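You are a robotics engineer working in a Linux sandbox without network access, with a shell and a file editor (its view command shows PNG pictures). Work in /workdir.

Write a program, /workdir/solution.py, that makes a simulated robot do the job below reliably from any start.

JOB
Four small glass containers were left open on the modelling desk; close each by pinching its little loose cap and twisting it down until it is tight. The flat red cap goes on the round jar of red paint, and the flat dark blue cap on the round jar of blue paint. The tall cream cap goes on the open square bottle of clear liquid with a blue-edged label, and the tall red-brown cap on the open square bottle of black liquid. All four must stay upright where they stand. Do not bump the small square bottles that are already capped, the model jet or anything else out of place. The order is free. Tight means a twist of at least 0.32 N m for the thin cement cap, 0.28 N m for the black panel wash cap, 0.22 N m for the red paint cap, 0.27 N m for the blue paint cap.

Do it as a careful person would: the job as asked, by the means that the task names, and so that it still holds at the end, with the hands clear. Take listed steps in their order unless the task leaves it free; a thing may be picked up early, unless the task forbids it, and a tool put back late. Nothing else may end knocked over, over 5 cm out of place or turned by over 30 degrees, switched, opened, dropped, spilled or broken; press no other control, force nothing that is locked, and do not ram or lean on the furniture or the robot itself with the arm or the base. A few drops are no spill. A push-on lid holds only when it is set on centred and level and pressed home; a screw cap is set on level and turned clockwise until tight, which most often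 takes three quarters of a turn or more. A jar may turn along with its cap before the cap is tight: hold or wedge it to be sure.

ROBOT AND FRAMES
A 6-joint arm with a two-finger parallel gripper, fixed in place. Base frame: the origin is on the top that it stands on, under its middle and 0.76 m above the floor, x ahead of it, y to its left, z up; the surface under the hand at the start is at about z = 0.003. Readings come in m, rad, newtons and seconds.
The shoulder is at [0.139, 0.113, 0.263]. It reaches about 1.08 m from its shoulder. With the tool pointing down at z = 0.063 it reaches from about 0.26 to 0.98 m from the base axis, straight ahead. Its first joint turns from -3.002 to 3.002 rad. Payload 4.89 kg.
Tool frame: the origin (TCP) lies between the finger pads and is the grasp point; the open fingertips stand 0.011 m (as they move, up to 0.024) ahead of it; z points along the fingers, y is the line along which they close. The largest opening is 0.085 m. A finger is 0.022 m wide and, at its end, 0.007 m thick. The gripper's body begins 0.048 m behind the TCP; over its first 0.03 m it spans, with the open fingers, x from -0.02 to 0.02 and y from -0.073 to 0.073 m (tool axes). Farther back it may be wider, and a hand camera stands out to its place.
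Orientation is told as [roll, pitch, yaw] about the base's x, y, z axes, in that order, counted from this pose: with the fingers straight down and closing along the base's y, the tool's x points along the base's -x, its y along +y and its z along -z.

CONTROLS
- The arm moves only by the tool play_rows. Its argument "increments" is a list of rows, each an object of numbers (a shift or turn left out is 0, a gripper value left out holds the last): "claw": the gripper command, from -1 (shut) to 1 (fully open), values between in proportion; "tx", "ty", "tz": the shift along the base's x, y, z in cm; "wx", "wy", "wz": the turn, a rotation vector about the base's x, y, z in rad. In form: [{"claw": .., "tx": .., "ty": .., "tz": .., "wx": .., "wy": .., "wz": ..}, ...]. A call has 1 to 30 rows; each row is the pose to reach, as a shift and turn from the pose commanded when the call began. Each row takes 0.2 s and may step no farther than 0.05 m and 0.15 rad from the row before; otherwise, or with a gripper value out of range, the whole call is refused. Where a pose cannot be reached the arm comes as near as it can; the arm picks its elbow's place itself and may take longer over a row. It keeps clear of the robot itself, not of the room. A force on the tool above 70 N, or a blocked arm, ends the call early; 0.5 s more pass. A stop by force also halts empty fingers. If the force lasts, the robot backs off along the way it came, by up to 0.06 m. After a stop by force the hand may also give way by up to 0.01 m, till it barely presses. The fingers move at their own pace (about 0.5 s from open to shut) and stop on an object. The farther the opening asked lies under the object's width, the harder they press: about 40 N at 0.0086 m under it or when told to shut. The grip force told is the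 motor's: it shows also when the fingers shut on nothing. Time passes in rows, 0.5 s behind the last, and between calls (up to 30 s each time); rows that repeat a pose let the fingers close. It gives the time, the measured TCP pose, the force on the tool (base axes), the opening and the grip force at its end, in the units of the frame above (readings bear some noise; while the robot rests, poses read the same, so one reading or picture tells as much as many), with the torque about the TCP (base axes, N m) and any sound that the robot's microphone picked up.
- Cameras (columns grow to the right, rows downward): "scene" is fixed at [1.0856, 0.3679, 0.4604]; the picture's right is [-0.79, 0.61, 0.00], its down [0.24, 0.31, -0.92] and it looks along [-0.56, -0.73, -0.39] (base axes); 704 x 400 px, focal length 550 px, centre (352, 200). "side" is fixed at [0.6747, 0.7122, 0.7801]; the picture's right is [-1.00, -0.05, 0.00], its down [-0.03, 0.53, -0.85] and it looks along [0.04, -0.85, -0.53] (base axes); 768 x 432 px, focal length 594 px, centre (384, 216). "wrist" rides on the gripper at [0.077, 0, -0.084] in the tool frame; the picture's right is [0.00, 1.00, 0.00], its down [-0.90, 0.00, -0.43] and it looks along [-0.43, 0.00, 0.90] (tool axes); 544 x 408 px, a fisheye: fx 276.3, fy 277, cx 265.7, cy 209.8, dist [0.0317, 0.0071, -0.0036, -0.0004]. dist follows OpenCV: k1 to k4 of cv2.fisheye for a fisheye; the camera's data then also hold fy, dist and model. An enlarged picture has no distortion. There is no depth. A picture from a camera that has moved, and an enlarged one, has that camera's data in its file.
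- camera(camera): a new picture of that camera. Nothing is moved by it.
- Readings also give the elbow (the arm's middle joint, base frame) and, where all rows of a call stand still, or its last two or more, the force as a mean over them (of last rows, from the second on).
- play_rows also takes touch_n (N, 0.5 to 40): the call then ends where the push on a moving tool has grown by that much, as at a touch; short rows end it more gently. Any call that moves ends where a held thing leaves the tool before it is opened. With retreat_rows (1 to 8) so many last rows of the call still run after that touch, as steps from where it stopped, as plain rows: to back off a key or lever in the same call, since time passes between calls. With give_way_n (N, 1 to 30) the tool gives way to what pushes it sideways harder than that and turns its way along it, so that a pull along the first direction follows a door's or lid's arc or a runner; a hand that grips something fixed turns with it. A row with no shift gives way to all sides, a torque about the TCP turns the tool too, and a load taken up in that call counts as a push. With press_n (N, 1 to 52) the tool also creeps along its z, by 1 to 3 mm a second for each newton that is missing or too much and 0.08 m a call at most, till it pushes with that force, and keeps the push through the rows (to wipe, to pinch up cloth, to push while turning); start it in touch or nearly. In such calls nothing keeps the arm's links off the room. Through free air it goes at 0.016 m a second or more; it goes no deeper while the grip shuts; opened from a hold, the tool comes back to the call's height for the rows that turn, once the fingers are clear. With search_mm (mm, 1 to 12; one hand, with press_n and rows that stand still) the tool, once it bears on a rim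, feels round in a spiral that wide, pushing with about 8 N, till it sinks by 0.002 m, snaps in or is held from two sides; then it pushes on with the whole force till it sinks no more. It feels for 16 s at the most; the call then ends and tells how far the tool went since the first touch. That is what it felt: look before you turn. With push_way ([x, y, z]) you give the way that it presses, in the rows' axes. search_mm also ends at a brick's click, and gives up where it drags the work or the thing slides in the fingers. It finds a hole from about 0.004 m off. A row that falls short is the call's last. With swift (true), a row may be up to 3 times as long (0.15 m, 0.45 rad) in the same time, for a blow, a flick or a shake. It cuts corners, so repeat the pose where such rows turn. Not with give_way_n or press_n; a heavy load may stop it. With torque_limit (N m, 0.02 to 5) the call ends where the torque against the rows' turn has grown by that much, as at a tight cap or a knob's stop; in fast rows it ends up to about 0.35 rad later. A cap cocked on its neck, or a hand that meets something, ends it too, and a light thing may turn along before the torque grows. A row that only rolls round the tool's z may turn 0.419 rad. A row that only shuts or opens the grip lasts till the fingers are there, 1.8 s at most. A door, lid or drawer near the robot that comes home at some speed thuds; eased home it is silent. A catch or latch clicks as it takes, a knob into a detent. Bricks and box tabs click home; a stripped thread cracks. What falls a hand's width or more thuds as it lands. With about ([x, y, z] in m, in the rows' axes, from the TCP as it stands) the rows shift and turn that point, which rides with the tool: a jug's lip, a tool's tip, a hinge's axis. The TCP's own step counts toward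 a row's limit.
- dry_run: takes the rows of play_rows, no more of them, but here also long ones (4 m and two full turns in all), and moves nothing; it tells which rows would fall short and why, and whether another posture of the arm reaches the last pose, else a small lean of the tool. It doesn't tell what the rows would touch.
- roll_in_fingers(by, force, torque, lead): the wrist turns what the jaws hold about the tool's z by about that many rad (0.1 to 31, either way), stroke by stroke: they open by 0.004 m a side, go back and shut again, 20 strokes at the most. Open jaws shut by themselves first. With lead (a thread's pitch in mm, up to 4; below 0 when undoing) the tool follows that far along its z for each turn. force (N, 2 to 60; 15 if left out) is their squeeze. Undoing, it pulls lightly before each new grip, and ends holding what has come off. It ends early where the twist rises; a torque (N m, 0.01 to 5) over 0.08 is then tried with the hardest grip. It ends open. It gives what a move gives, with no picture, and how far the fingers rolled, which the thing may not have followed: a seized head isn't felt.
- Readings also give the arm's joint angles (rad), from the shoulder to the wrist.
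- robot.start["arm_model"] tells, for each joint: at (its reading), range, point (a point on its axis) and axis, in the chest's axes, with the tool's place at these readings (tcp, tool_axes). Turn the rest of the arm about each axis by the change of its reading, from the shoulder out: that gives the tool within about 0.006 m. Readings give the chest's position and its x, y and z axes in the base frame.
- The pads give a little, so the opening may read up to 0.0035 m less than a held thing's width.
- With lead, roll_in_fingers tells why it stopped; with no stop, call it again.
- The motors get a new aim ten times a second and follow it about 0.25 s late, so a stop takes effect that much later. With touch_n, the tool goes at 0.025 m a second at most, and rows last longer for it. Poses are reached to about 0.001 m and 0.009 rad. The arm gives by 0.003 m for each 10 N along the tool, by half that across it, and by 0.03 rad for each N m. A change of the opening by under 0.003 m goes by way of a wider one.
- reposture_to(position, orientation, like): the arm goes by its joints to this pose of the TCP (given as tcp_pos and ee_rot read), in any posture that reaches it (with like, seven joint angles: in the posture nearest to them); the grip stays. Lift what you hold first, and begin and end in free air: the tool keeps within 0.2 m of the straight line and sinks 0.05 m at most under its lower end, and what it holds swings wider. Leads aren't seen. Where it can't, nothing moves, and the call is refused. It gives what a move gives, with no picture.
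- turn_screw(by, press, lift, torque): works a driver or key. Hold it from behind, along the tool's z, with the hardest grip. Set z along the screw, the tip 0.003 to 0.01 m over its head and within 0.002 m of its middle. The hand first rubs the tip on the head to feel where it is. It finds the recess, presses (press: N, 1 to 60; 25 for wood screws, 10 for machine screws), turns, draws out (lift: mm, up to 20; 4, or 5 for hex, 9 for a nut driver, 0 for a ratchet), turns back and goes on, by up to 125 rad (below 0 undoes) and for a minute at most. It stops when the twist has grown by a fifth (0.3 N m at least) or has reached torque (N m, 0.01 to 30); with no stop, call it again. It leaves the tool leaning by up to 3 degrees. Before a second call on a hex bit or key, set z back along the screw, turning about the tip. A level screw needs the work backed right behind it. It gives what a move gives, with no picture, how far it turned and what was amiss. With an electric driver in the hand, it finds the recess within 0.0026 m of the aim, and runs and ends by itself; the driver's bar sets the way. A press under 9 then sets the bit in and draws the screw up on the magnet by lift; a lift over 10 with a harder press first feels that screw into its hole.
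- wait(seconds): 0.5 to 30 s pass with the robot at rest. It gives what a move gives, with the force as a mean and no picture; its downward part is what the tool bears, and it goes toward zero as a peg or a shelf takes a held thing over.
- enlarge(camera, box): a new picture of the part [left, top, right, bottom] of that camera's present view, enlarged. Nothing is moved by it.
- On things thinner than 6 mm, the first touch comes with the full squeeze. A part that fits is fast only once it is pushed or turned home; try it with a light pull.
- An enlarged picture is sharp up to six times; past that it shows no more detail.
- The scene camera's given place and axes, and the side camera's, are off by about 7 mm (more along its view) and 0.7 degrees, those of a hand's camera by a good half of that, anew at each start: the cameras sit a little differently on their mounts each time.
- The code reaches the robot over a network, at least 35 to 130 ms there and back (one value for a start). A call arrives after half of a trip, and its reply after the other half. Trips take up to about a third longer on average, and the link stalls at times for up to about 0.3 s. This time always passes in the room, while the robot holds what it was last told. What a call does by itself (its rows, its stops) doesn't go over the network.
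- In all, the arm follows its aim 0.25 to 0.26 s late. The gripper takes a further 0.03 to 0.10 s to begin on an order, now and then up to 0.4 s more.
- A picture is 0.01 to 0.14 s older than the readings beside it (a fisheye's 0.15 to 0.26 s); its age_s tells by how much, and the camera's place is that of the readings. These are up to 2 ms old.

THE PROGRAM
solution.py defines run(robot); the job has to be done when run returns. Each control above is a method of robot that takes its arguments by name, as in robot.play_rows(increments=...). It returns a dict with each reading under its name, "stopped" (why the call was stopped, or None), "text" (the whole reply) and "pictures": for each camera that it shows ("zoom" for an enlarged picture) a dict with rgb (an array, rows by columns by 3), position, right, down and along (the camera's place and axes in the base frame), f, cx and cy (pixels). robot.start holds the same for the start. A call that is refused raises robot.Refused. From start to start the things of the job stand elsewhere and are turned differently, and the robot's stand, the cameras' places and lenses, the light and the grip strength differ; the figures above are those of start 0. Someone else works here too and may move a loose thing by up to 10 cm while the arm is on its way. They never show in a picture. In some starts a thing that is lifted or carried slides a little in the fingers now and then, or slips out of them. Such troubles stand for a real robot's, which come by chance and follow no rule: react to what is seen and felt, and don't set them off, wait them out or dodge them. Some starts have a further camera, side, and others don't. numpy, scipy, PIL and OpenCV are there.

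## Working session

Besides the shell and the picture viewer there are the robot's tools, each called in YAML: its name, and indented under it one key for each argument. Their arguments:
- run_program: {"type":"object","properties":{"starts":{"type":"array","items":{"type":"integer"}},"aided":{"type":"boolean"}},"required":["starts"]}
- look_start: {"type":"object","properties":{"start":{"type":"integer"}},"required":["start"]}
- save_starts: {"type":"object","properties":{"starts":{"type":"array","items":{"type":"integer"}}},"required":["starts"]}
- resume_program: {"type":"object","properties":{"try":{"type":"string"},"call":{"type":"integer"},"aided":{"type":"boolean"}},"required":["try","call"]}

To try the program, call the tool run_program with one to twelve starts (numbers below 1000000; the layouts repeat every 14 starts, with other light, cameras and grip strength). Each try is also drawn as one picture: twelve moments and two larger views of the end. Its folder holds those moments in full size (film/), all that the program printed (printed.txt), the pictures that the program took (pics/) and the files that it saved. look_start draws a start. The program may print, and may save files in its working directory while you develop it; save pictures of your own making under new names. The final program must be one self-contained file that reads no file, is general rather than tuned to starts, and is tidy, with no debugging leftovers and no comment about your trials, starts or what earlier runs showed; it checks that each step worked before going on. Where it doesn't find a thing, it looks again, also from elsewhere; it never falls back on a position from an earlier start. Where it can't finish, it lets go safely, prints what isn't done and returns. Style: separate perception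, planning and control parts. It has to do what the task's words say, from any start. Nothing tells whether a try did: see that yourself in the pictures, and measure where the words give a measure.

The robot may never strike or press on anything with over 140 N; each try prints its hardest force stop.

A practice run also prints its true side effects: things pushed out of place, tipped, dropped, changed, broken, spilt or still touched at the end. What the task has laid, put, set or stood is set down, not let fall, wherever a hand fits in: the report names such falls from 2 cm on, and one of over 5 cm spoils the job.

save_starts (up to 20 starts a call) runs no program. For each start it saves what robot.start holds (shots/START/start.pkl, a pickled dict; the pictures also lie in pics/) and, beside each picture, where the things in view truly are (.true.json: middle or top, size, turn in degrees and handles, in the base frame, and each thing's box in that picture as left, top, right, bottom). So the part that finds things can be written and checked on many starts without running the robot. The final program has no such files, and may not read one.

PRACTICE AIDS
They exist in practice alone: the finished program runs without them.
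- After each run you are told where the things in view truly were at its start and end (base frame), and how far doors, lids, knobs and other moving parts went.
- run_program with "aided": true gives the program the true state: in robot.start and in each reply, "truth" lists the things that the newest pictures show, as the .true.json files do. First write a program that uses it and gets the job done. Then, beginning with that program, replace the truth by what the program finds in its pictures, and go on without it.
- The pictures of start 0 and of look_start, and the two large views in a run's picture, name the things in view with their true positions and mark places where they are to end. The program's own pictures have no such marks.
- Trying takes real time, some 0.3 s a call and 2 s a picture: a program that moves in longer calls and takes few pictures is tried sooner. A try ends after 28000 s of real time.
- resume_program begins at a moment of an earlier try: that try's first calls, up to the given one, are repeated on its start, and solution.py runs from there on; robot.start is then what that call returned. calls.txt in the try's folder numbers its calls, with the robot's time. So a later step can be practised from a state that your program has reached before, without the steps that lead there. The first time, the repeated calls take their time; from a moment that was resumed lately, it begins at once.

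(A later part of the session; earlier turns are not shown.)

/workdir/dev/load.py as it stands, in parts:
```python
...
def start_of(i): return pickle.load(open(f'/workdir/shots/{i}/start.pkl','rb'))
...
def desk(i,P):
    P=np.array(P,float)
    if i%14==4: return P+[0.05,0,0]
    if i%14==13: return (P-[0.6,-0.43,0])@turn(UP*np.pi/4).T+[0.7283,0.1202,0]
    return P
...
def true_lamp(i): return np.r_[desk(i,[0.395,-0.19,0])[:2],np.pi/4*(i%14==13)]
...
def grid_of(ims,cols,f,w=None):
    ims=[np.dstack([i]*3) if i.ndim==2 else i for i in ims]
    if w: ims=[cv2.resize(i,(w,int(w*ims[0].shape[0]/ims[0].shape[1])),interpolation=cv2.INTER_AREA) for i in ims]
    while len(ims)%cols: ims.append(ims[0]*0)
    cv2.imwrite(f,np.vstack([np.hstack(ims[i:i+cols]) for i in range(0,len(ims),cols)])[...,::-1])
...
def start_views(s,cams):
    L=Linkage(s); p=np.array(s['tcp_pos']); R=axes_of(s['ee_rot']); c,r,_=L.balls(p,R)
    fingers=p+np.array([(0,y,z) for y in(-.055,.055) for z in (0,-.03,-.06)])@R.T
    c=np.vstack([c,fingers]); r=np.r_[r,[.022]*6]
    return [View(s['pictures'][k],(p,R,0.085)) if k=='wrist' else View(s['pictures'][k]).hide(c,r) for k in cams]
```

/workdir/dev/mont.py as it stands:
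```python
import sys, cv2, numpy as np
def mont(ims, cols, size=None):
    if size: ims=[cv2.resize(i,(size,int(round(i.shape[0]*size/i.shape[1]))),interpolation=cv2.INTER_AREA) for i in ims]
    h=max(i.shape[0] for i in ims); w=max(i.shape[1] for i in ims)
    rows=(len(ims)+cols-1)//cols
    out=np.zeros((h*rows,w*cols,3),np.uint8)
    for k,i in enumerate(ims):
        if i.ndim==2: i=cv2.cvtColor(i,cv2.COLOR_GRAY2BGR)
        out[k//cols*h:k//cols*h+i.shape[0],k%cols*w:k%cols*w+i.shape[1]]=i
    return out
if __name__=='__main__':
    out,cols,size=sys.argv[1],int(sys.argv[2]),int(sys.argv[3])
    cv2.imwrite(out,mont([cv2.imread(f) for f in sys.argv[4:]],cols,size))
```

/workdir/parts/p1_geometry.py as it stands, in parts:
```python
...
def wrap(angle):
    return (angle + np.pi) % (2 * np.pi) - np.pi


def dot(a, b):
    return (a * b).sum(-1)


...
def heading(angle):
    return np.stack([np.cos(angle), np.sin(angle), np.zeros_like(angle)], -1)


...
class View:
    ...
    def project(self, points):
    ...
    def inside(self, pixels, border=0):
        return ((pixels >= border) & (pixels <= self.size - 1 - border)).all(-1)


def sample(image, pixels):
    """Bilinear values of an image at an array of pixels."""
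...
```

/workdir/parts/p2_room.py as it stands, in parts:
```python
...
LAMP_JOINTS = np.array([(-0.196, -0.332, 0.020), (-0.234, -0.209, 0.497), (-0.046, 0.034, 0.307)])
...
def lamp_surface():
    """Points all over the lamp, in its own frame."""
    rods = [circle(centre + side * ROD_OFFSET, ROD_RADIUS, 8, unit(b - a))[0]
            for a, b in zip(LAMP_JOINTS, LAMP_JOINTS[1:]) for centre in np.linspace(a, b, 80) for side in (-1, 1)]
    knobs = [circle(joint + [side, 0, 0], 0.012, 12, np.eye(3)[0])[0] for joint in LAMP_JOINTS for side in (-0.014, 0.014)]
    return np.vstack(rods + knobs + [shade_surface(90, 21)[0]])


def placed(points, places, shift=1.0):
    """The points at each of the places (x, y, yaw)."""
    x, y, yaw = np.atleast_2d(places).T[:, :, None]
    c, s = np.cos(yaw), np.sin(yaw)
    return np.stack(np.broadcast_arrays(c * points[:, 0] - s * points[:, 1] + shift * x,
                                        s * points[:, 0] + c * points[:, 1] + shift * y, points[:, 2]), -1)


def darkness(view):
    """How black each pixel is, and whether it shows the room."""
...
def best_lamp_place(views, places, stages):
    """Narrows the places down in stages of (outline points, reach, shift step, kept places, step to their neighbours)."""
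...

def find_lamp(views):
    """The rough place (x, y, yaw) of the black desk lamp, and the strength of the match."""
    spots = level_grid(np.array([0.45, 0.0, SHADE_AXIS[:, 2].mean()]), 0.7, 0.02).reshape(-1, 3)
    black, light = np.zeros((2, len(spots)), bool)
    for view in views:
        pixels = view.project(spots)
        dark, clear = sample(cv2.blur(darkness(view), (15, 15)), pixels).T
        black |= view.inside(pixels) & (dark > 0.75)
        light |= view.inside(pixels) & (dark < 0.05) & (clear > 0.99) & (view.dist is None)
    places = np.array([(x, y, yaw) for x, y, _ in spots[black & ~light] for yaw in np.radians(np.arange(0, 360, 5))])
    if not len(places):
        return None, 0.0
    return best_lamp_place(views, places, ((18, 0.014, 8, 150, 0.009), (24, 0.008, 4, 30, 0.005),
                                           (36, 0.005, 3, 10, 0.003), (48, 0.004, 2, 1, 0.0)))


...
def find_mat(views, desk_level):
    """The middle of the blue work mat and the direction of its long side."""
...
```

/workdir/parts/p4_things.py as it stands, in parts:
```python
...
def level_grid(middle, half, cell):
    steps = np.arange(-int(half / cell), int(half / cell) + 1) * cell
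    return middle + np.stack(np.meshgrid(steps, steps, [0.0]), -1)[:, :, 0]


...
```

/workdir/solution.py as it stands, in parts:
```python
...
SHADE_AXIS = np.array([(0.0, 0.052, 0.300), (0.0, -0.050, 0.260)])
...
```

```bash
cd /workdir; cat dev/load.py dev/aid.py dev/e16.py dev/e15.py
```

```text
import glob,pickle,sys,json,os
sys.path.insert(0,'/workdir/dev')
for _f in sorted(glob.glob('/workdir/parts/p*.py')): exec(compile(open(_f).read(),_f,'exec'))
from mont import mont
def start_of(i): return pickle.load(open(f'/workdir/shots/{i}/start.pkl','rb'))
def truth(i):
    T={}
    for f in glob.glob(f'/workdir/shots/{i}/pics/*.true.json'):
        for t in json.load(open(f))['things']: T[t['name']]=t
    return T
def desk(i,P):
    P=np.array(P,float)
    if i%14==4: return P+[0.05,0,0]
    if i%14==13: return (P-[0.6,-0.43,0])@turn(UP*np.pi/4).T+[0.7283,0.1202,0]
    return P
def axes_of(e): return Rotation.from_euler('xyz',e).as_matrix()@FINGERS_DOWN
def true_lamp(i): return np.r_[desk(i,[0.395,-0.19,0])[:2],np.pi/4*(i%14==13)]
def true_wall(i,y=-0.586):
    n=heading(np.pi/2+np.pi/4*(i%14==13)); return np.r_[n,-n@desk(i,[0.5,y,0])]
_cache={}
def data(i):
    log,T=pickle.load(open(f'/workdir/data/{i}.pkl','rb'))
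    V={}
    for e in log[1:]: V.setdefault(e[0],[]).append(View(e[1],(*e[2],e[3])))
    f=f'/workdir/data/mount{i}.npy'
    if os.path.exists(f):
        for vs in V.values():
            for v in vs: v.remount(np.load(f))
    return log[0][1],V,T
def grid_of(ims,cols,f,w=None):
    ims=[np.dstack([i]*3) if i.ndim==2 else i for i in ims]
    if w: ims=[cv2.resize(i,(w,int(w*ims[0].shape[0]/ims[0].shape[1])),interpolation=cv2.INTER_AREA) for i in ims]
    while len(ims)%cols: ims.append(ims[0]*0)
    cv2.imwrite(f,np.vstack([np.hstack(ims[i:i+cols]) for i in range(0,len(ims),cols)])[...,::-1])
def topmap(P,mid,half,cell,zmax=0.2,dot=1):
    n=int(2*half/cell); im=np.zeros((n,n,3),np.uint8)
    P=P[np.argsort(P[:,2])]; ij=((P[:,:2]-mid[:2]+half)/cell).astype(int); ok=((ij>=0)&(ij<n)).all(1)
    col=cv2.applyColorMap((np.clip((P[:,2]+0.005)/zmax,0,1)*255).astype(np.uint8)[:,None],cv2.COLORMAP_TURBO)[:,0,::-1]
    for a in range(dot):
        for b in range(dot): im[(ij[ok,1]+a).clip(0,n-1),(ij[ok,0]+b).clip(0,n-1)]=col[ok]
    return np.ascontiguousarray(im[::-1])
def start_views(s,cams):
    L=Linkage(s); p=np.array(s['tcp_pos']); R=axes_of(s['ee_rot']); c,r,_=L.balls(p,R)
    fingers=p+np.array([(0,y,z) for y in(-.055,.055) for z in (0,-.03,-.06)])@R.T
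    c=np.vstack([c,fingers]); r=np.r_[r,[.022]*6]
    return [View(s['pictures'][k],(p,R,0.085)) if k=='wrist' else View(s['pictures'][k]).hide(c,r) for k in cams]
import pickle
_play0=Arm._play
def _play(s,steps,rest=1,**o):
    r=_play0(s,steps,rest,**o)
    import inspect
    who=[f.function for f in inspect.stack()[1:4] if not f.function.startswith('_')][0]
    if r or who not in ('follow',) or o: print(who,'p',(s.position*1000).round(1),'tilt',(s.axes[:2,2]*1000).round(),'roll',round(np.degrees(s.roll),1),'F',s.force,'w',s.width,(r or '')[:60])
    return r
Arm._play=_play
def truth_of(robot,*names,cams=('side',),show=True):
    out={}
    for c in cams:
        for t in robot.camera(camera=c).get('truth',[]): out[t['name']]=t
    if show: print('     ',*[f"{n}: {out[n]['centre']} y{out[n].get('yaw')} t{out[n].get('tilt')}" for n in names if n in out])
    return out
import pickle
def run(robot):
    a=Arm(robot); L=a.linkage; log=[]; T={t['name']:t for t in robot.start['truth']}
    yaw=np.pi/4*(a.position[0]<0.15); Rm=turn(UP*yaw); mat=np.array([0.679,-0.148,0.004])
    if yaw: mat=(mat-[0.6,-0.43,0])@Rm.T+[0.7283,0.1202,0]
    if np.linalg.norm(a.position[:2]-[0.5458,0.1539])<0.01: mat[0]+=0.05
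    D=lambda P: (np.array(P,float)-[0.679,-0.148,0.004])@Rm.T+mat
    lamp=np.r_[D([0.395,-0.19,0])[:2],yaw]; n=Rm[:,1]
    O=Obstacles(L,lamp,np.r_[n,-n@D([0.5,-0.55,0])]); O.ceiling_of_clutter=0.12
    w=View(robot.start['pictures']['wrist']); lens=a.axes.T@(w.position-a.position)
    log.append(('start',robot.start,None,None,None))
    def go(g):
        r=plan_route(O,a.posture(),g)
        if r is None: print('no route',g); return False
        s=a.travel(r)
        if s: print('STOP',s,a.position)
        return True
    def shot(tag,target=None,half=0):
        if target is None: rep=robot.camera(camera='wrist'); pic=rep['pictures']['wrist']
        else:
            w.position=a.position+a.axes@lens; w.axes=a.axes@mount
            u=w.project(target); h=277*half/np.linalg.norm(target-w.position)
            rep=robot.enlarge(camera='wrist',box=[int(u[0]-h),max(int(u[1]-h),0),int(u[0]+h),int(u[1]+h)]); pic=rep['pictures']['zoom']
        for t in rep.get('truth',[]): T[t['name']]=t
        log.append((tag,pic,(a.position,a.axes),a.opening,{t['name']:t['centre'] for t in rep.get('truth',[])}))
    mount=a.axes.T@w.axes
    try:
        a.set_opening(0.02)
        for yw in (np.pi*0.95,np.pi*1.22):
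            g=plan_view(O,lens,D([0.36,-0.22,0.24]),0.42,yaw+yw,-0.9,0.05); pass
            if g is not None and go(g): shot('lamp')
        O.ceiling_of_clutter=0.19; k=0
        for row,v in enumerate((-0.06,0.07,0.20,0.33)):
            for u in np.arange(-0.15,0.31,0.075)[::1-2*(row%2)]:
                g=plan_view(O,lens,mat+Rm@[u,-v,0],0.37,yaw+(-np.pi/2,np.pi/2)[row%2],(0.27,0.09)[k%2],0.03); k+=1
                if g is not None and go(g): shot('survey')
                else: print('skipped',u,v)
    finally:
        pickle.dump((log,T),open('data.pkl','wb'))
import pickle
def run(robot):
    a=Arm(robot); L=a.linkage; log=[]; T={t['name']:t for t in robot.start['truth']}
    yaw=np.pi/4*(a.position[0]<0.15); Rm=turn(UP*yaw); mat=np.array([0.679,-0.148,0.004])
    if yaw: mat=(mat-[0.6,-0.43,0])@Rm.T+[0.7283,0.1202,0]
    if np.linalg.norm(a.position[:2]-[0.5458,0.1539])<0.01: mat[0]+=0.05
    D=lambda P: (np.array(P,float)-[0.679,-0.148,0.004])@Rm.T+mat
    lamp=np.r_[D([0.395,-0.19,0])[:2],yaw]; n=Rm[:,1]
    O=Obstacles(L,lamp,np.r_[n,-n@D([0.5,-0.55,0])]); O.ceiling_of_clutter=0.12
    w=View(robot.start['pictures']['wrist']); lens=a.axes.T@(w.position-a.position)
    log.append(('start',robot.start,None,None,None))
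    def go(g):
        r=plan_route(O,a.posture(),g)
        if r is None: print('no route',g); return False
        s=a.travel(r)
        if s: print('STOP',s,a.position)
        return True
    def shot(tag,target=None,half=0):
        if target is None: rep=robot.camera(camera='wrist'); pic=rep['pictures']['wrist']
        else:
            w.position=a.position+a.axes@lens; w.axes=a.axes@mount
            u=w.project(target); h=277*half/np.linalg.norm(target-w.position)
            rep=robot.enlarge(camera='wrist',box=[int(u[0]-h),max(int(u[1]-h),0),int(u[0]+h),int(u[1]+h)]); pic=rep['pictures']['zoom']
        for t in rep.get('truth',[]): T[t['name']]=t
        log.append((tag,pic,(a.position,a.axes),a.opening,{t['name']:t['centre'] for t in rep.get('truth',[])}))
    mount=a.axes.T@w.axes
    try:
        a.set_opening(0.02)
        for yw in (np.pi*0.95,np.pi*1.22):
            g=plan_view(O,lens,D([0.36,-0.22,0.24]),0.42,yaw+yw,-0.9,0.05); pass
            if g is not None and go(g): shot('lamp')
        O.ceiling_of_clutter=0.15; k=0
        for row,v in enumerate((-0.06,0.08,0.21,0.34)):
            for u in (-0.21,-0.07,0.07,0.21)[::1-2*(row%2)]:
                g=plan_view(O,lens,mat+Rm@[u,-v,0],0.33,yaw+(np.pi,np.pi/2,0,-np.pi/2)[row]+0.3*(k%2*2-1),(0.25,-0.1)[k%2],0.03); k+=1
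                if g is not None and go(g): shot('survey')
                else: print('skipped',u,v)
        O.wall=np.r_[n,-n@D([0.5,-0.586,0])]; O.ceiling_of_clutter=0.09
        tall=[np.c_[circle(D([x,y,z]),r,20)[0]] for x,y,z,r in ((0.978,-0.432,0.178,0.03),(0.85,-0.526,0.115,0.02),(0.902,-0.526,0.115,0.02),(0.974,-0.528,0.13,0.04),(1.0,-0.34,0.12,0.06),(0.56,-0.24,0.125,0.06),(0.70,-0.16,0.1,0.06),(0.70,-0.3,0.075,0.06),(0.8,-0.1,0.09,0.04),(1.03,-0.26,0.13,0.03))]
        O.clutter=cKDTree(np.vstack(tall))
        for name in ('red paint cap','black panel wash cap','blue paint cap','blue paint jar','thin cement','black panel wash','red paint jar','thin cement cap'):
            if name not in T: print('unseen',name); continue
            c=np.array(T[name]['centre']); c[2]=T[name]['foot_top_z'][1]-0.005
            for yw in (-2.35,-0.78,0.78,2.35):
                g=plan_view(O,lens,c,0.2,yaw+np.pi/2+yw,0.0,0.02)
                if g is not None and go(g): shot('zoom '+name,c,0.08)
                else: print('no view',name,yw)
        go(np.r_[D([0.7,-0.1,0.25]),0,0,0]); robot.camera(camera='scene'); robot.camera(camera='side')
    finally:
        pickle.dump((log,T),open('data.pkl','wb'))
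```

```bash
cd /workdir; cat dev/t6.py dev/t7.py dev/t2.py dev/t3.py dev/t10.py
```

```text
from load import *
import time
np.set_printoptions(precision=2,suppress=True,linewidth=200)
i=int(sys.argv[1]); st,V,T=data(i)
mid=desk(i,[0.72,-0.28,0]); ims=[]
for z,r in ((0.018,0.0155),(0.0285,0.0135),(0.032,0.0156),(0.0305,0.0167)):
    t=time.time(); g=level_grid(mid+z*UP,0.34,0.001)
    F=sum(edge_field(v,g,0.04) for v in V['survey'])
    s,n=ring_match(F,r/0.001); s=s/(n+0.7)
    print(time.time()-t)
    pk=np.argwhere((s==ndimage.maximum_filter(s,15))&(s>0.1)); pk=pk[np.argsort(-s[tuple(pk.T)])][:10]
    im=cv2.applyColorMap((np.clip(s/0.6,0,1)*255).astype(np.uint8),cv2.COLORMAP_INFERNO)[:,:,::-1].copy()
    im=(0.6*im+np.clip(np.hypot(F[...,0],F[...,1])/(F[...,2]+0.7),0,1)[...,None]*100).astype(np.uint8)
    for p in pk:
        P=g[tuple(p)]; nm=min(T,key=lambda k:np.linalg.norm(np.array(T[k]['centre'][:2])-P[:2]))
        print('  ',z,r,round(float(s[tuple(p)]),2),round(float(n[tuple(p)]),1),nm,(P[:2]-T[nm]['centre'][:2])*1000)
    ims.append(im[::-1])
grid_of(ims,2,'tmp/a.png')
from load import *
import time
np.set_printoptions(precision=2,suppress=True,linewidth=200)
R={'red paint cap':[(0.018,0.0155)],'blue paint cap':[(0.018,0.0155)],'black panel wash cap':[(0.031,0.0135)],'thin cement cap':[(0.026,0.0135)],
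'red paint jar':[(0.032,0.0156),(0.033,0.0122)],'blue paint jar':[(0.032,0.0156),(0.033,0.0122)],'thin cement':[(0.0305,0.0167)],'black panel wash':[(0.0305,0.0167),(0.0365,0.0096)]}
cell=0.0003
def peak(s):
    k=np.unravel_index(s[1:-1,1:-1].argmax(),s[1:-1,1:-1].shape); a,b=k[0]+1,k[1]+1
    f=lambda l,m,r:0.5*(l-r)/(l-2*m+r)
    return (np.array([b+f(*s[a,b-1:b+2]),a+f(*s[a-1:a+2,b])])-s.shape[0]//2)*cell,s[a,b]
E={n:[] for n in R}; C={n:[] for n in R}
for i in range(14):
    st,V,T=data(i); line=''
    for n in R:
        c=np.array(T[n]['centre'])*[1,1,0]; S=[]
        for v in V['zoom '+n]:
            S.append(np.mean([ring_match(edge_field(v,level_grid(c+z*UP,0.035,cell),0.03),r/cell)[0] for z,r in R[n]],0))
            e,_=peak(S[-1]); C[n].append((v.axes[:2,:2].T@e)*1000)
        e,sc=peak(np.mean(S,0)); E[n].append(e*1000); line+=f'{e*1000} {sc:.2f} '
    print(i,line,np.median(np.vstack([C[n][-4:] for n in R]),0))
for n in R: print(n,np.mean(E[n],0),np.std(E[n],0),'cam',np.median(C[n],0),np.std(C[n],0))
from load import *
import time
for i in (map(int,sys.argv[1:]) if len(sys.argv)>1 else sorted(int(d) for d in os.listdir('shots'))):
    s=start_of(i); t=desk(i,[0.395,-0.19,0]); out=[]
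    for cams in (['scene','wrist'],['scene','side','wrist']):
        t0=time.time(); V=start_views(s,cams)
        p,sc=find_lamp(V); y0=np.pi/4*(i%14==13)
        out.append('%s %.1f sc %.3f (%.1fs)'%(((p[:2]-t[:2])*1000).round(),np.degrees(wrap(p[2]-y0)),sc,time.time()-t0) if p is not None else 'none')
    print(i,*out,sep=' | ',flush=True)
exec(open('/workdir/dev/load.py').read())
import time
np.set_printoptions(precision=3,suppress=True,linewidth=160)
for i in range(14):
    s=start_of(i); L=Linkage(s); O=Obstacles(L,true_lamp(i),true_wall(i,-0.54)); O.ceiling_of_clutter=0.12
    st=L.posture(np.array(s['tcp_pos']),axes_of(s['ee_rot'])); assert abs(st[5]-s['joint angles'][-1])<0.01
    p,A=L.pose(st); assert np.abs(A-axes_of(s['ee_rot'])).max()<1e-6
    g=np.r_[desk(i,[0.70,-0.12,0.25]),0,0,st[5]]; t0=time.time(); r=plan_route(O,st,g)
    if r is None: print(i,'NONE'); continue
    c=O.of_posture(along_route(r,10)[0]); print(i,len(r),'%.1fs'%(time.time()-t0),'start',O.of_posture(st).round(3),'min',c.min().round(3),(c[:20]*1000).astype(int))
    if len(r)>2 and i in(3,5,7): print(r)
from load import *
import time
np.set_printoptions(precision=2,suppress=True,linewidth=200)
ims=[]
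for i in map(int,sys.argv[1:]):
    st,V,T=data(i); t=time.time()
    if not os.path.exists(f'data/mount{i}.npy'):
        c,n=find_mount(V['survey']); print(c*1000,n,time.time()-t); np.save(f'data/mount{i}.npy',c); st,V,T=data(i); t=time.time()
    P=edge_cloud(V['survey'],220,0.22,0.002,2); print(len(P),time.time()-t); np.save(f'data/cloud{i}.npy',P)
    ims.append(topmap(P,desk(i,[0.74,-0.27,0]),0.38,0.0008,dot=2))
grid_of(ims,2,'tmp/a.png')
```

```bash
cd /workdir; cat > dev/t13.py <<'E'
from load import *
import time
def find_lamp2(views, yaws):
    spots = level_grid(np.array([0.45, 0.0, SHADE_AXIS[:, 2].mean()]), 0.7, 0.02).reshape(-1, 3)
    black, light = np.zeros((2, len(spots)), bool)
    for view in views:
        pixels = view.project(spots)
        dark, clear = sample(cv2.blur(darkness(view), (15, 15)), pixels).T
        black |= view.inside(pixels) & (dark > 0.75)
        light |= view.inside(pixels) & (dark < 0.05) & (clear > 0.99) & (view.dist is None)
    places = np.array([(x, y, yaw) for x, y, _ in spots[black & ~light] for yaw in yaws])
    return best_lamp_place(views, places, ((18, 0.014, 8, 150, 0.009), (24, 0.008, 4, 30, 0.005),
                                           (36, 0.005, 3, 10, 0.003), (48, 0.004, 2, 1, 0.0)))
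for i in (map(int,sys.argv[1:]) if len(sys.argv)>1 else sorted(int(d) for d in os.listdir('shots'))):
    s=start_of(i); t=desk(i,[0.395,-0.19,0]); out=[]
    for cams in (['scene','wrist'],['scene','side','wrist']):
        t0=time.time(); V=start_views(s,cams); y0=np.pi/4*(i%14==13)
        m,a=find_mat(V,0.0)
        yaws=(a+np.radians(np.add.outer(np.arange(0,360,90),[-8,-4,0,4,8]))).ravel()
        p,sc=find_lamp2(V,yaws); 
        out.append('mat %s %.0f lamp %s %.1f sc %.3f (%.1fs)'%(((m-desk(i,[0.679,-0.148,0]))[:2]*1000).round(),np.degrees(wrap(2*(a-y0))/2),((p[:2]-t[:2])*1000).round(),np.degrees(wrap(p[2]-y0)),sc,time.time()-t0))
    print(i,*out,sep=' | ',flush=True)
E
OMP_NUM_THREADS=1 python dev/t13.py
```

```text
0 | mat [1. 3.] 0 lamp [ 1. -6.] 1.9 sc 0.411 (2.1s) | mat [ 1. -7.] 0 lamp [ 1. -4.] 0.0 sc 0.631 (3.3s)
1 | mat [11.  8.] 0 lamp [21. 17.] 0.0 sc 0.626 (2.0s) | mat [11.  8.] 0 lamp [14.  4.] 0.9 sc 0.697 (3.2s)
2 | mat [-9. -7.] 0 lamp [11.  5.] 0.5 sc 0.424 (2.2s) | mat [ 1. -2.] 0 lamp [11.  1.] 0.5 sc 0.551 (3.7s)
3 | mat [1. 3.] 0 lamp [-4. -7.] -0.3 sc 0.277 (1.7s) | mat [1. 3.] 0 lamp [-3. -3.] -0.5 sc 0.465 (2.7s)
4 | mat [  1. -12.] 0 lamp [66. 33.] -79.1 sc 0.132 (2.1s) | mat [  1. -12.] 0 lamp [ 39. -10.] -90.3 sc 0.183 (3.6s)
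5 | mat [-19.   3.] 0 lamp [ 8. 23.] -0.7 sc 0.479 (1.7s) | mat [-9.  3.] 0 lamp [-5.  1.] 0.7 sc 0.616 (2.9s)
6 | mat [13. 20.] -1 lamp [ 9. 19.] 3.1 sc 0.349 (1.7s) | mat [ 4. 11.] -4 lamp [ 7. 15.] 2.3 sc 0.431 (2.4s)
7 | mat [1. 3.] 0 lamp [6. 3.] 0.5 sc 0.504 (2.2s) | mat [1. 3.] 0 lamp [1. 1.] 0.0 sc 0.990 (3.1s)
8 | mat [1. 3.] 0 lamp [16. 28.] 0.7 sc 0.210 (2.1s) | mat [1. 3.] 0 lamp [ 1. -8.] 0.3 sc 0.661 (3.2s)
9 | mat [ -4. -12.] 0 lamp [ -94. -131.] 1.6 sc 0.314 (1.9s) | mat [ -4. -12.] 0 lamp [-3. -4.] 0.0 sc 0.410 (3.0s)
10 | mat [ 1. -7.] 0 lamp [11.  7.] -0.9 sc 0.602 (2.2s) | mat [ 1. -2.] 0 lamp [13.  7.] -1.2 sc 0.737 (3.4s)
11 | mat [ 1. -7.] 0 lamp [62. -2.] -79.6 sc 0.144 (2.2s) | mat [ 1. -7.] 0 lamp [ 0. -7.] 0.2 sc 0.433 (3.3s)
12 | mat [ 6. -7.] 0 lamp [12.  3.] 0.0 sc 0.277 (1.7s) | mat [ 6. -7.] 0 lamp [-4. -4.] -0.2 sc 0.542 (2.5s)
13 | mat [ 5. -0.] 0 lamp [7. 3.] 0.7 sc 0.474 (2.0s) | mat [ 5. -0.] 0 lamp [7. 6.] 0.7 sc 0.558 (3.2s)
14 | mat [  1. -12.] 0 lamp [-4. -2.] -0.3 sc 0.415 (2.2s) | mat [ 1. -7.] 0 lamp [4. 3.] -0.7 sc 0.674 (3.6s)
15 | mat [-1.  1.] -2 lamp [10. 39.] 1.3 sc 0.220 (1.9s) | mat [ 6. -2.] 0 lamp [3. 9.] 1.2 sc 0.293 (2.8s)
16 | mat [6. 3.] 0 lamp [6. 2.] 0.5 sc 0.412 (1.9s) | mat [ 6. -2.] 0 lamp [6. 2.] 0.5 sc 0.557 (2.7s)
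17 | mat [-9. -7.] 0 lamp [-62. -62.] 3.8 sc 0.190 (1.7s) | mat [-4. -7.] 0 lamp [ 6. -2.] 0.7 sc 0.332 (2.9s)
18 | mat [-4. -7.] 0 lamp [7. 6.] 1.5 sc 0.333 (1.9s) | mat [-4. -7.] 0 lamp [9. 7.] 0.7 sc 0.587 (3.0s)
19 | mat [-9. -7.] 0 lamp [ -51. -133.] -86.0 sc 0.249 (2.1s) | mat [-9. -7.] 0 lamp [3. 4.] -0.2 sc 0.349 (3.3s)
20 | mat [1. 3.] 0 lamp [-4.  4.] -0.5 sc 0.451 (2.1s) | mat [1. 3.] 0 lamp [0. 3.] -0.5 sc 0.773 (3.4s)
21 | mat [6. 3.] 0 lamp [ 0. -3.] 0.0 sc 0.585 (1.9s) | mat [1. 3.] 0 lamp [ 1. -1.] 0.2 sc 0.979 (2.9s)
22 | mat [1. 3.] 0 lamp [1. 4.] -0.7 sc 0.924 (1.7s) | mat [6. 3.] 0 lamp [2. 5.] -0.7 sc 1.392 (2.9s)
23 | mat [-4. -2.] 0 lamp [8. 1.] 0.0 sc 0.439 (1.7s) | mat [-4. -2.] 0 lamp [8. 1.] 0.0 sc 0.439 (2.7s)
24 | mat [ 2. -3.] -2 lamp [ 2. -7.] 0.6 sc 0.404 (1.7s) | mat [-4. -2.] 0 lamp [ 0. -6.] -0.2 sc 0.421 (2.7s)
25 | mat [ 6. 13.] 0 lamp [21. 18.] -1.5 sc 0.455 (1.6s) | mat [6. 8.] 0 lamp [-1.  5.] -0.3 sc 0.860 (2.6s)
26 | mat [ -9. -47.] 0 lamp [  4. -16.] 0.5 sc 0.450 (1.9s) | mat [ -9. -42.] 0 lamp [14.  8.] 0.0 sc 0.872 (3.1s)
27 | mat [ 15. -15.] 0 lamp [18. -5.] 1.4 sc 0.439 (1.8s) | mat [ 10. -10.] 0 lamp [ 9. -2.] 0.5 sc 0.608 (3.0s)
29 | mat [ 1. -7.] 0 lamp [4. 7.] 0.0 sc 0.430 (1.7s) | mat [ 1. -7.] 0 lamp [4. 7.] 0.0 sc 0.460 (2.7s)
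31 | mat [11.  8.] 0 lamp [10. 24.] -0.3 sc 0.380 (1.9s) | mat [6. 8.] 0 lamp [11. 21.] -0.7 sc 0.574 (2.8s)
33 | mat [ -9. -17.] 0 lamp [19. 16.] -0.7 sc 0.471 (2.2s) | mat [ -9. -17.] 0 lamp [19. 16.] -0.7 sc 0.471 (3.3s)
34 | mat [ -9. -12.] 0 lamp [-57. -56.] 2.6 sc 0.322 (2.0s) | mat [ -9. -12.] 0 lamp [4. 5.] -0.2 sc 0.733 (3.4s)
35 | mat [11.  8.] 0 lamp [-2.  9.] -0.3 sc 0.370 (2.0s) | mat [11.  8.] 0 lamp [ 6. 10.] 0.0 sc 0.661 (2.4s)
41 | mat [-2. 12.] -0 lamp [-2. 24.] -0.5 sc 0.576 (2.1s) | mat [-2.  7.] -0 lamp [-6. 18.] -0.5 sc 0.917 (3.3s)
```

```bash
cd /workdir; cat > dev/t14.py <<'E'
from load import *
ims=[]
for i in map(int,sys.argv[1:]):
    s=start_of(i); print(i,s['tcp_pos'],s['ee_rot'])
    for v in start_views(s,['scene','side','wrist']):
        im=v.rgb.copy(); im[~v.clear]=im[~v.clear]*0.6+np.array([100,0,0])
        for u in v.project(placed(lamp_surface()[::9],true_lamp(i))[0]).astype(int):
            if v.inside(u): im[u[1],u[0]]=(0,255,0)
        ims.append(cv2.resize(im,(560,330)))
grid_of(ims,3,'tmp/a.png')
E
python dev/t14.py 4 9 17 19
```

```text
4 [0.5458, 0.1539, 0.2956] [0.0, 0.0, 0.0]
9 [0.5765, -0.1236, 0.2756] [0.0, 0.0, 0.0]
17 [0.5803, -0.0707, 0.2695] [0.0, 0.0, 0.0]
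19 [0.5214, -0.0308, 0.2851] [0.0, 0.0, 0.0]
```

View /workdir/tmp/a.png

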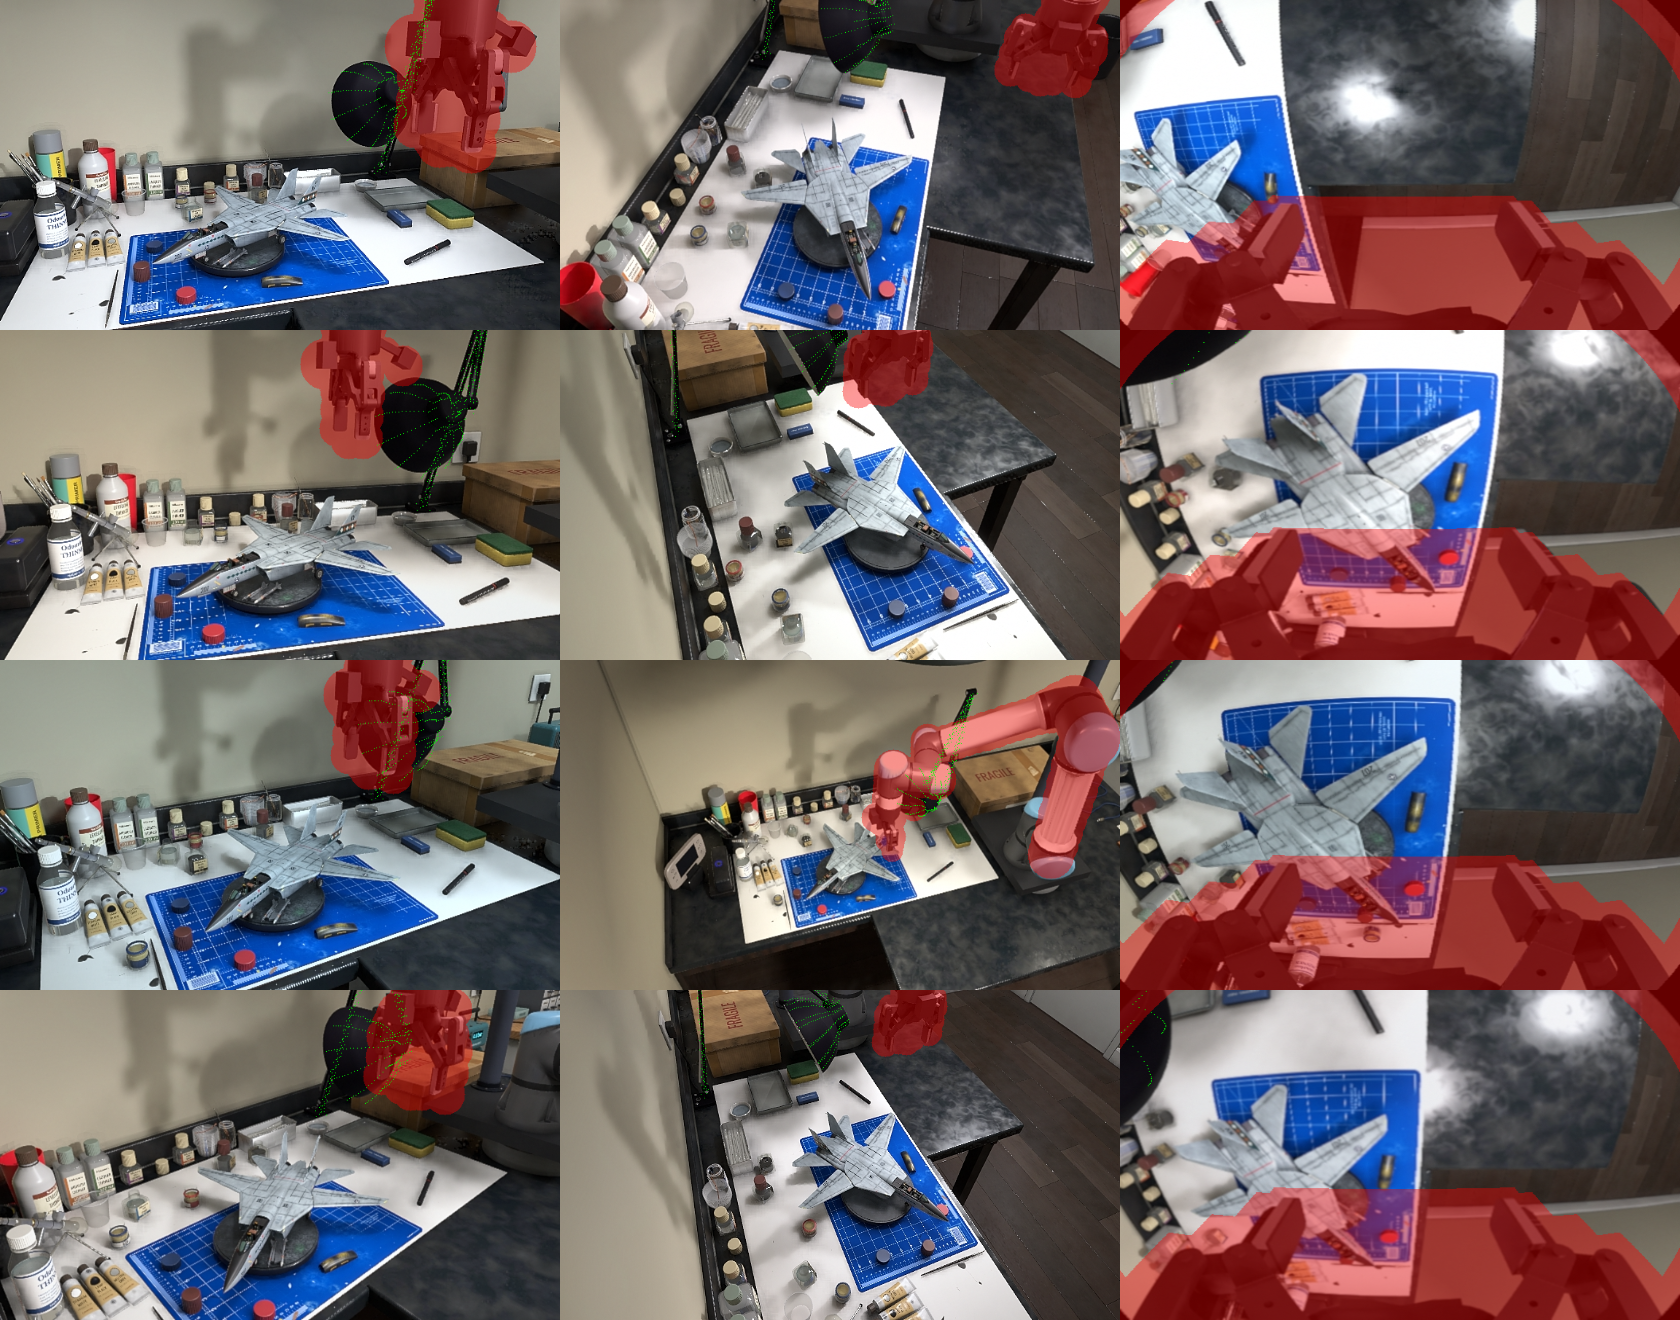

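```bash
cd /workdir; python - <<'E'
import re
p='parts/p2_room.py'; s=open(p).read()
s=s.replace('''def find_lamp(views):
    """The rough place (x, y, yaw) of the black desk lamp, and the strength of the match."""
''','''def wall_behind(places):
    """For places of the lamp, the plane (normal, offset) just behind its foot, which is clamped to the desk's back edge."""
    normal = heading(np.atleast_2d(places)[:, 2] + np.pi / 2)
    return np.c_[normal, 0.02 - dot(normal, placed(LAMP_JOINTS[:1], places)[:, 0])]


def find_lamp(views, mat):
    """The rough place (x, y, yaw) of the black desk lamp, and the strength of the match."""
''')
s=s.replace('''for yaw in np.radians(np.arange(0, 360, 5))])
    if not len(places):
''','''for yaw in np.radians(np.arange(0, 360, 5))])
    places = places.reshape(-1, 3)
    places = places[(wall_behind(places) @ np.array([[0, 0, 0, 1], [*mat, 1]]).T > 0.2).all(1)]
    if not len(places):
''')
open(p,'w').write(s)
p='dev/t2.py'; s=open(p).read()
s=s.replace("find_lamp(V)","find_lamp(V,find_mat(V,0.0)[0])"); open(p,'w').write(s)
E
OMP_NUM_THREADS=1 python dev/t2.py
```

```text
0 | [ 1. -6.] 1.9 sc 0.411 (2.2s) | [ 1. -4.] 0.0 sc 0.631 (3.4s)
1 | [21. 17.] 0.0 sc 0.626 (2.4s) | [14.  4.] 0.9 sc 0.697 (3.9s)
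2 | [10.  4.] 0.5 sc 0.424 (2.8s) | [11.  1.] 0.5 sc 0.551 (5.2s)
3 | [ 37. -18.] -44.0 sc 0.270 (2.2s) | [-3. -3.] -0.5 sc 0.465 (3.6s)
4 | [ -24. -175.] -54.3 sc 0.278 (2.7s) | [   5. -101.] -50.5 sc 0.268 (4.7s)
5 | [ 8. 23.] -0.7 sc 0.479 (2.2s) | [-5. -3.] 0.7 sc 0.620 (3.5s)
6 | [ 7. 21.] 3.5 sc 0.349 (1.8s) | [ 7. 18.] 2.9 sc 0.426 (2.7s)
7 | [6. 3.] 0.5 sc 0.504 (2.4s) | [1. 1.] 0.0 sc 0.990 (3.1s)
8 | [ 32. -73.] -49.0 sc 0.276 (2.1s) | [ 1. -8.] 0.3 sc 0.661 (3.4s)
9 | [ -91. -127.] 1.5 sc 0.313 (2.1s) | [-3. -4.] 0.0 sc 0.410 (3.3s)
10 | [11.  7.] -0.9 sc 0.602 (2.8s) | [7. 8.] -1.2 sc 0.729 (4.2s)
11 | [ -28. -196.] -55.0 sc 0.256 (2.3s) | [ 0. -7.] 0.2 sc 0.433 (3.7s)
12 | [11.  1.] 0.0 sc 0.276 (1.7s) | [-4. -4.] -0.2 sc 0.542 (2.6s)
13 | [7. 3.] 0.7 sc 0.474 (2.4s) | [7. 6.] 0.7 sc 0.558 (3.8s)
14 | [-4. -2.] -0.3 sc 0.415 (2.3s) | [4. 3.] -0.7 sc 0.674 (3.8s)
15 | [10. 39.] 0.9 sc 0.218 (1.9s) | [2. 5.] 0.5 sc 0.286 (2.7s)
16 | [6. 2.] 0.5 sc 0.412 (2.0s) | [6. 2.] 0.5 sc 0.557 (2.9s)
17 | [-67. -73.] 2.9 sc 0.196 (1.9s) | [ 6. -2.] 0.7 sc 0.332 (3.4s)
18 | [7. 6.] 1.5 sc 0.333 (1.9s) | [9. 2.] 0.9 sc 0.590 (3.2s)
19 | [ -94. -164.] -72.9 sc 0.178 (2.4s) | [3. 4.] -0.2 sc 0.349 (3.3s)
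20 | [-4.  4.] -0.5 sc 0.451 (2.1s) | [0. 3.] -0.5 sc 0.773 (3.5s)
21 | [-1.  1.] 0.0 sc 0.585 (2.2s) | [ 1. -1.] 0.2 sc 0.979 (3.4s)
22 | [1. 4.] -0.7 sc 0.924 (2.1s) | [2. 5.] -0.7 sc 1.392 (3.3s)
23 | [8. 1.] 0.0 sc 0.439 (1.9s) | [8. 1.] 0.0 sc 0.439 (3.0s)
24 | [ 0. -3.] 0.5 sc 0.404 (1.9s) | [ 0. -6.] -0.2 sc 0.421 (3.0s)
25 | [21. 16.] -0.7 sc 0.466 (1.9s) | [-1.  5.] -0.3 sc 0.860 (3.1s)
26 | [  4. -16.] 0.5 sc 0.450 (2.2s) | [14.  8.] 0.0 sc 0.872 (4.0s)
27 | [18. -5.] 1.4 sc 0.439 (2.3s) | [ 9. -2.] 0.5 sc 0.608 (3.6s)
29 | [4. 7.] 0.0 sc 0.430 (1.7s) | [4. 7.] 0.0 sc 0.460 (2.6s)
31 | [10. 24.] -0.3 sc 0.380 (1.9s) | [11. 21.] -0.7 sc 0.574 (3.0s)
33 | [19. 16.] -0.7 sc 0.471 (2.6s) | [19. 16.] -0.7 sc 0.471 (4.0s)
34 | [19. 13.] 0.5 sc 0.380 (2.4s) | [4. 5.] -0.2 sc 0.733 (4.2s)
35 | [-2.  9.] -0.3 sc 0.370 (2.0s) | [ 6. 10.] 0.0 sc 0.661 (2.5s)
41 | [-2. 24.] -0.5 sc 0.576 (2.4s) | [-6. 18.] -0.5 sc 0.917 (3.7s)
```

```bash
cd /workdir; cat dev/t9.py; cat runs/017_start5/printed.txt | head -60; cat dev/e14.py
```

```text
from load import *
np.set_printoptions(precision=2,suppress=True,linewidth=220,sign=' ',floatmode='fixed')
Z={'red paint cap':(0.018,0.0155),'blue paint cap':(0.018,0.0155),'black panel wash cap':(0.031,0.0135),'thin cement cap':(0.026,0.0135),
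'red paint jar':(0.032,0.0156),'blue paint jar':(0.032,0.0156),'thin cement':(0.0305,0.0167),'black panel wash':(0.0305,0.0167),'grey panel wash':(0.0305,0.0167)}
A={}
for i in range(14):
    st,V,T=data(i); w=white_of(V['survey']); print(w,end='')
    for n,(z,r) in Z.items():
        c=at_height(T[n]['centre'],z)
        for tag,vs in (('S',V['survey']),('Z',V.get('zoom '+n))):
            if vs: A.setdefault((n,tag),[]).append(np.r_[tint(vs,w,np.vstack([circle(c,r*k,16)[0] for k in (0.25,0.5)])),tint(vs,w,circle(c,r*0.87,40)[0])])
print()
for k,a in A.items(): print(f'{k[0][:20]:20s}',k[1],np.mean(a,0),'lo',np.min(a,0)-np.mean(a,0),'hi',np.max(a,0)-np.mean(a,0))
lamp view [ 0.61171694 -0.17102208  0.44540615 -0.1717281   0.88346447  2.77563747]
lamp view [ 0.55755785 -0.05650337  0.44540615 -0.57368159  0.69346192  2.57200022]
import pickle
def run(robot):
    a=Arm(robot); L=a.linkage; log=[]; T={t['name']:t for t in robot.start['truth']}
    yaw=np.pi/4*(a.position[0]<0.15); Rm=turn(UP*yaw); mat=np.array([0.679,-0.148,0.004])
    if yaw: mat=(mat-[0.6,-0.43,0])@Rm.T+[0.7283,0.1202,0]
    if np.linalg.norm(a.position[:2]-[0.5458,0.1539])<0.01: mat[0]+=0.05
    D=lambda P: (np.array(P,float)-[0.679,-0.148,0.004])@Rm.T+mat
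    lamp=np.r_[D([0.395,-0.19,0])[:2],yaw]; n=Rm[:,1]
    O=Obstacles(L,lamp,np.r_[n,-n@D([0.5,-0.55,0])]); O.ceiling_of_clutter=0.12
    w=View(robot.start['pictures']['wrist']); lens=a.axes.T@(w.position-a.position)
    log.append(('start',robot.start,None,None))
    def go(g):
        r=plan_route(O,a.posture(),g)
        if r is None: print('no route',g); return False
        s=a.travel(r)
        if s: print('STOP',s,a.position)
        return True
    def shot(tag,target=None,half=0):
        if target is None: rep=robot.camera(camera='wrist'); pic=rep['pictures']['wrist']
        else:
            w.position=a.position+a.axes@lens; w.axes=a.axes@mount
            u=w.project(target); h=277*half/np.linalg.norm(target-w.position)
            rep=robot.enlarge(camera='wrist',box=[int(u[0]-h),max(int(u[1]-h),0),int(u[0]+h),int(u[1]+h)]); pic=rep['pictures']['zoom']
        for t in rep.get('truth',[]): T[t['name']]=t
        log.append((tag,pic,(a.position,a.axes),a.opening))
    mount=a.axes.T@w.axes
    try:
        a.set_opening(0.02)
        for yw in (np.pi*0.95,np.pi*1.22):
            g=plan_view(O,lens,D([0.36,-0.22,0.24]),0.42,yaw+yw,-0.9,0.05); print('lamp view',g)
            if g is not None and go(g): shot('lamp')
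        O.ceiling_of_clutter=0.15; k=0
        for row,v in enumerate((-0.06,0.08,0.21,0.34)):
            for u in (-0.21,-0.07,0.07,0.21)[::1-2*(row%2)]:
                g=plan_view(O,lens,mat+Rm@[u,-v,0],0.33,yaw+(np.pi,np.pi/2,0,-np.pi/2)[row]+0.3*(k%2*2-1),(0.25,-0.1)[k%2],0.03); k+=1
                if g is not None and go(g): shot('survey')
                else: print('skipped',u,v)
        O.wall=np.r_[n,-n@D([0.5,-0.586,0])]; O.ceiling_of_clutter=0.09
        tall=[np.c_[circle(D([x,y,z]),r,20)[0]] for x,y,z,r in ((0.978,-0.432,0.178,0.03),(0.85,-0.526,0.115,0.02),(0.902,-0.526,0.115,0.02),(0.974,-0.528,0.13,0.04),(1.0,-0.34,0.12,0.06),(0.56,-0.24,0.125,0.06),(0.70,-0.16,0.1,0.06),(0.70,-0.3,0.075,0.06),(0.8,-0.1,0.09,0.04),(1.03,-0.26,0.13,0.03))]
        O.clutter=cKDTree(np.vstack(tall))
        for name in ('red paint cap','black panel wash cap','blue paint cap','blue paint jar','thin cement','black panel wash','red paint jar','thin cement cap'):
            if name not in T: print('unseen',name); continue
            c=np.array(T[name]['centre']); c[2]=T[name]['foot_top_z'][1]-0.005
            for yw in (-2.1,0,2.1):
                g=plan_view(O,lens,c,0.18,yaw+np.pi/2+yw,0.0,0.02)
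                if g is not None and go(g): shot('fish '+name); shot('zoom '+name,c,0.042)
                else: print('no view',name,yw)
        go(np.r_[D([0.7,-0.1,0.25]),0,0,0]); robot.camera(camera='scene'); robot.camera(camera='side')
    finally:
        pickle.dump((log,T),open('data.pkl','wb'))
```

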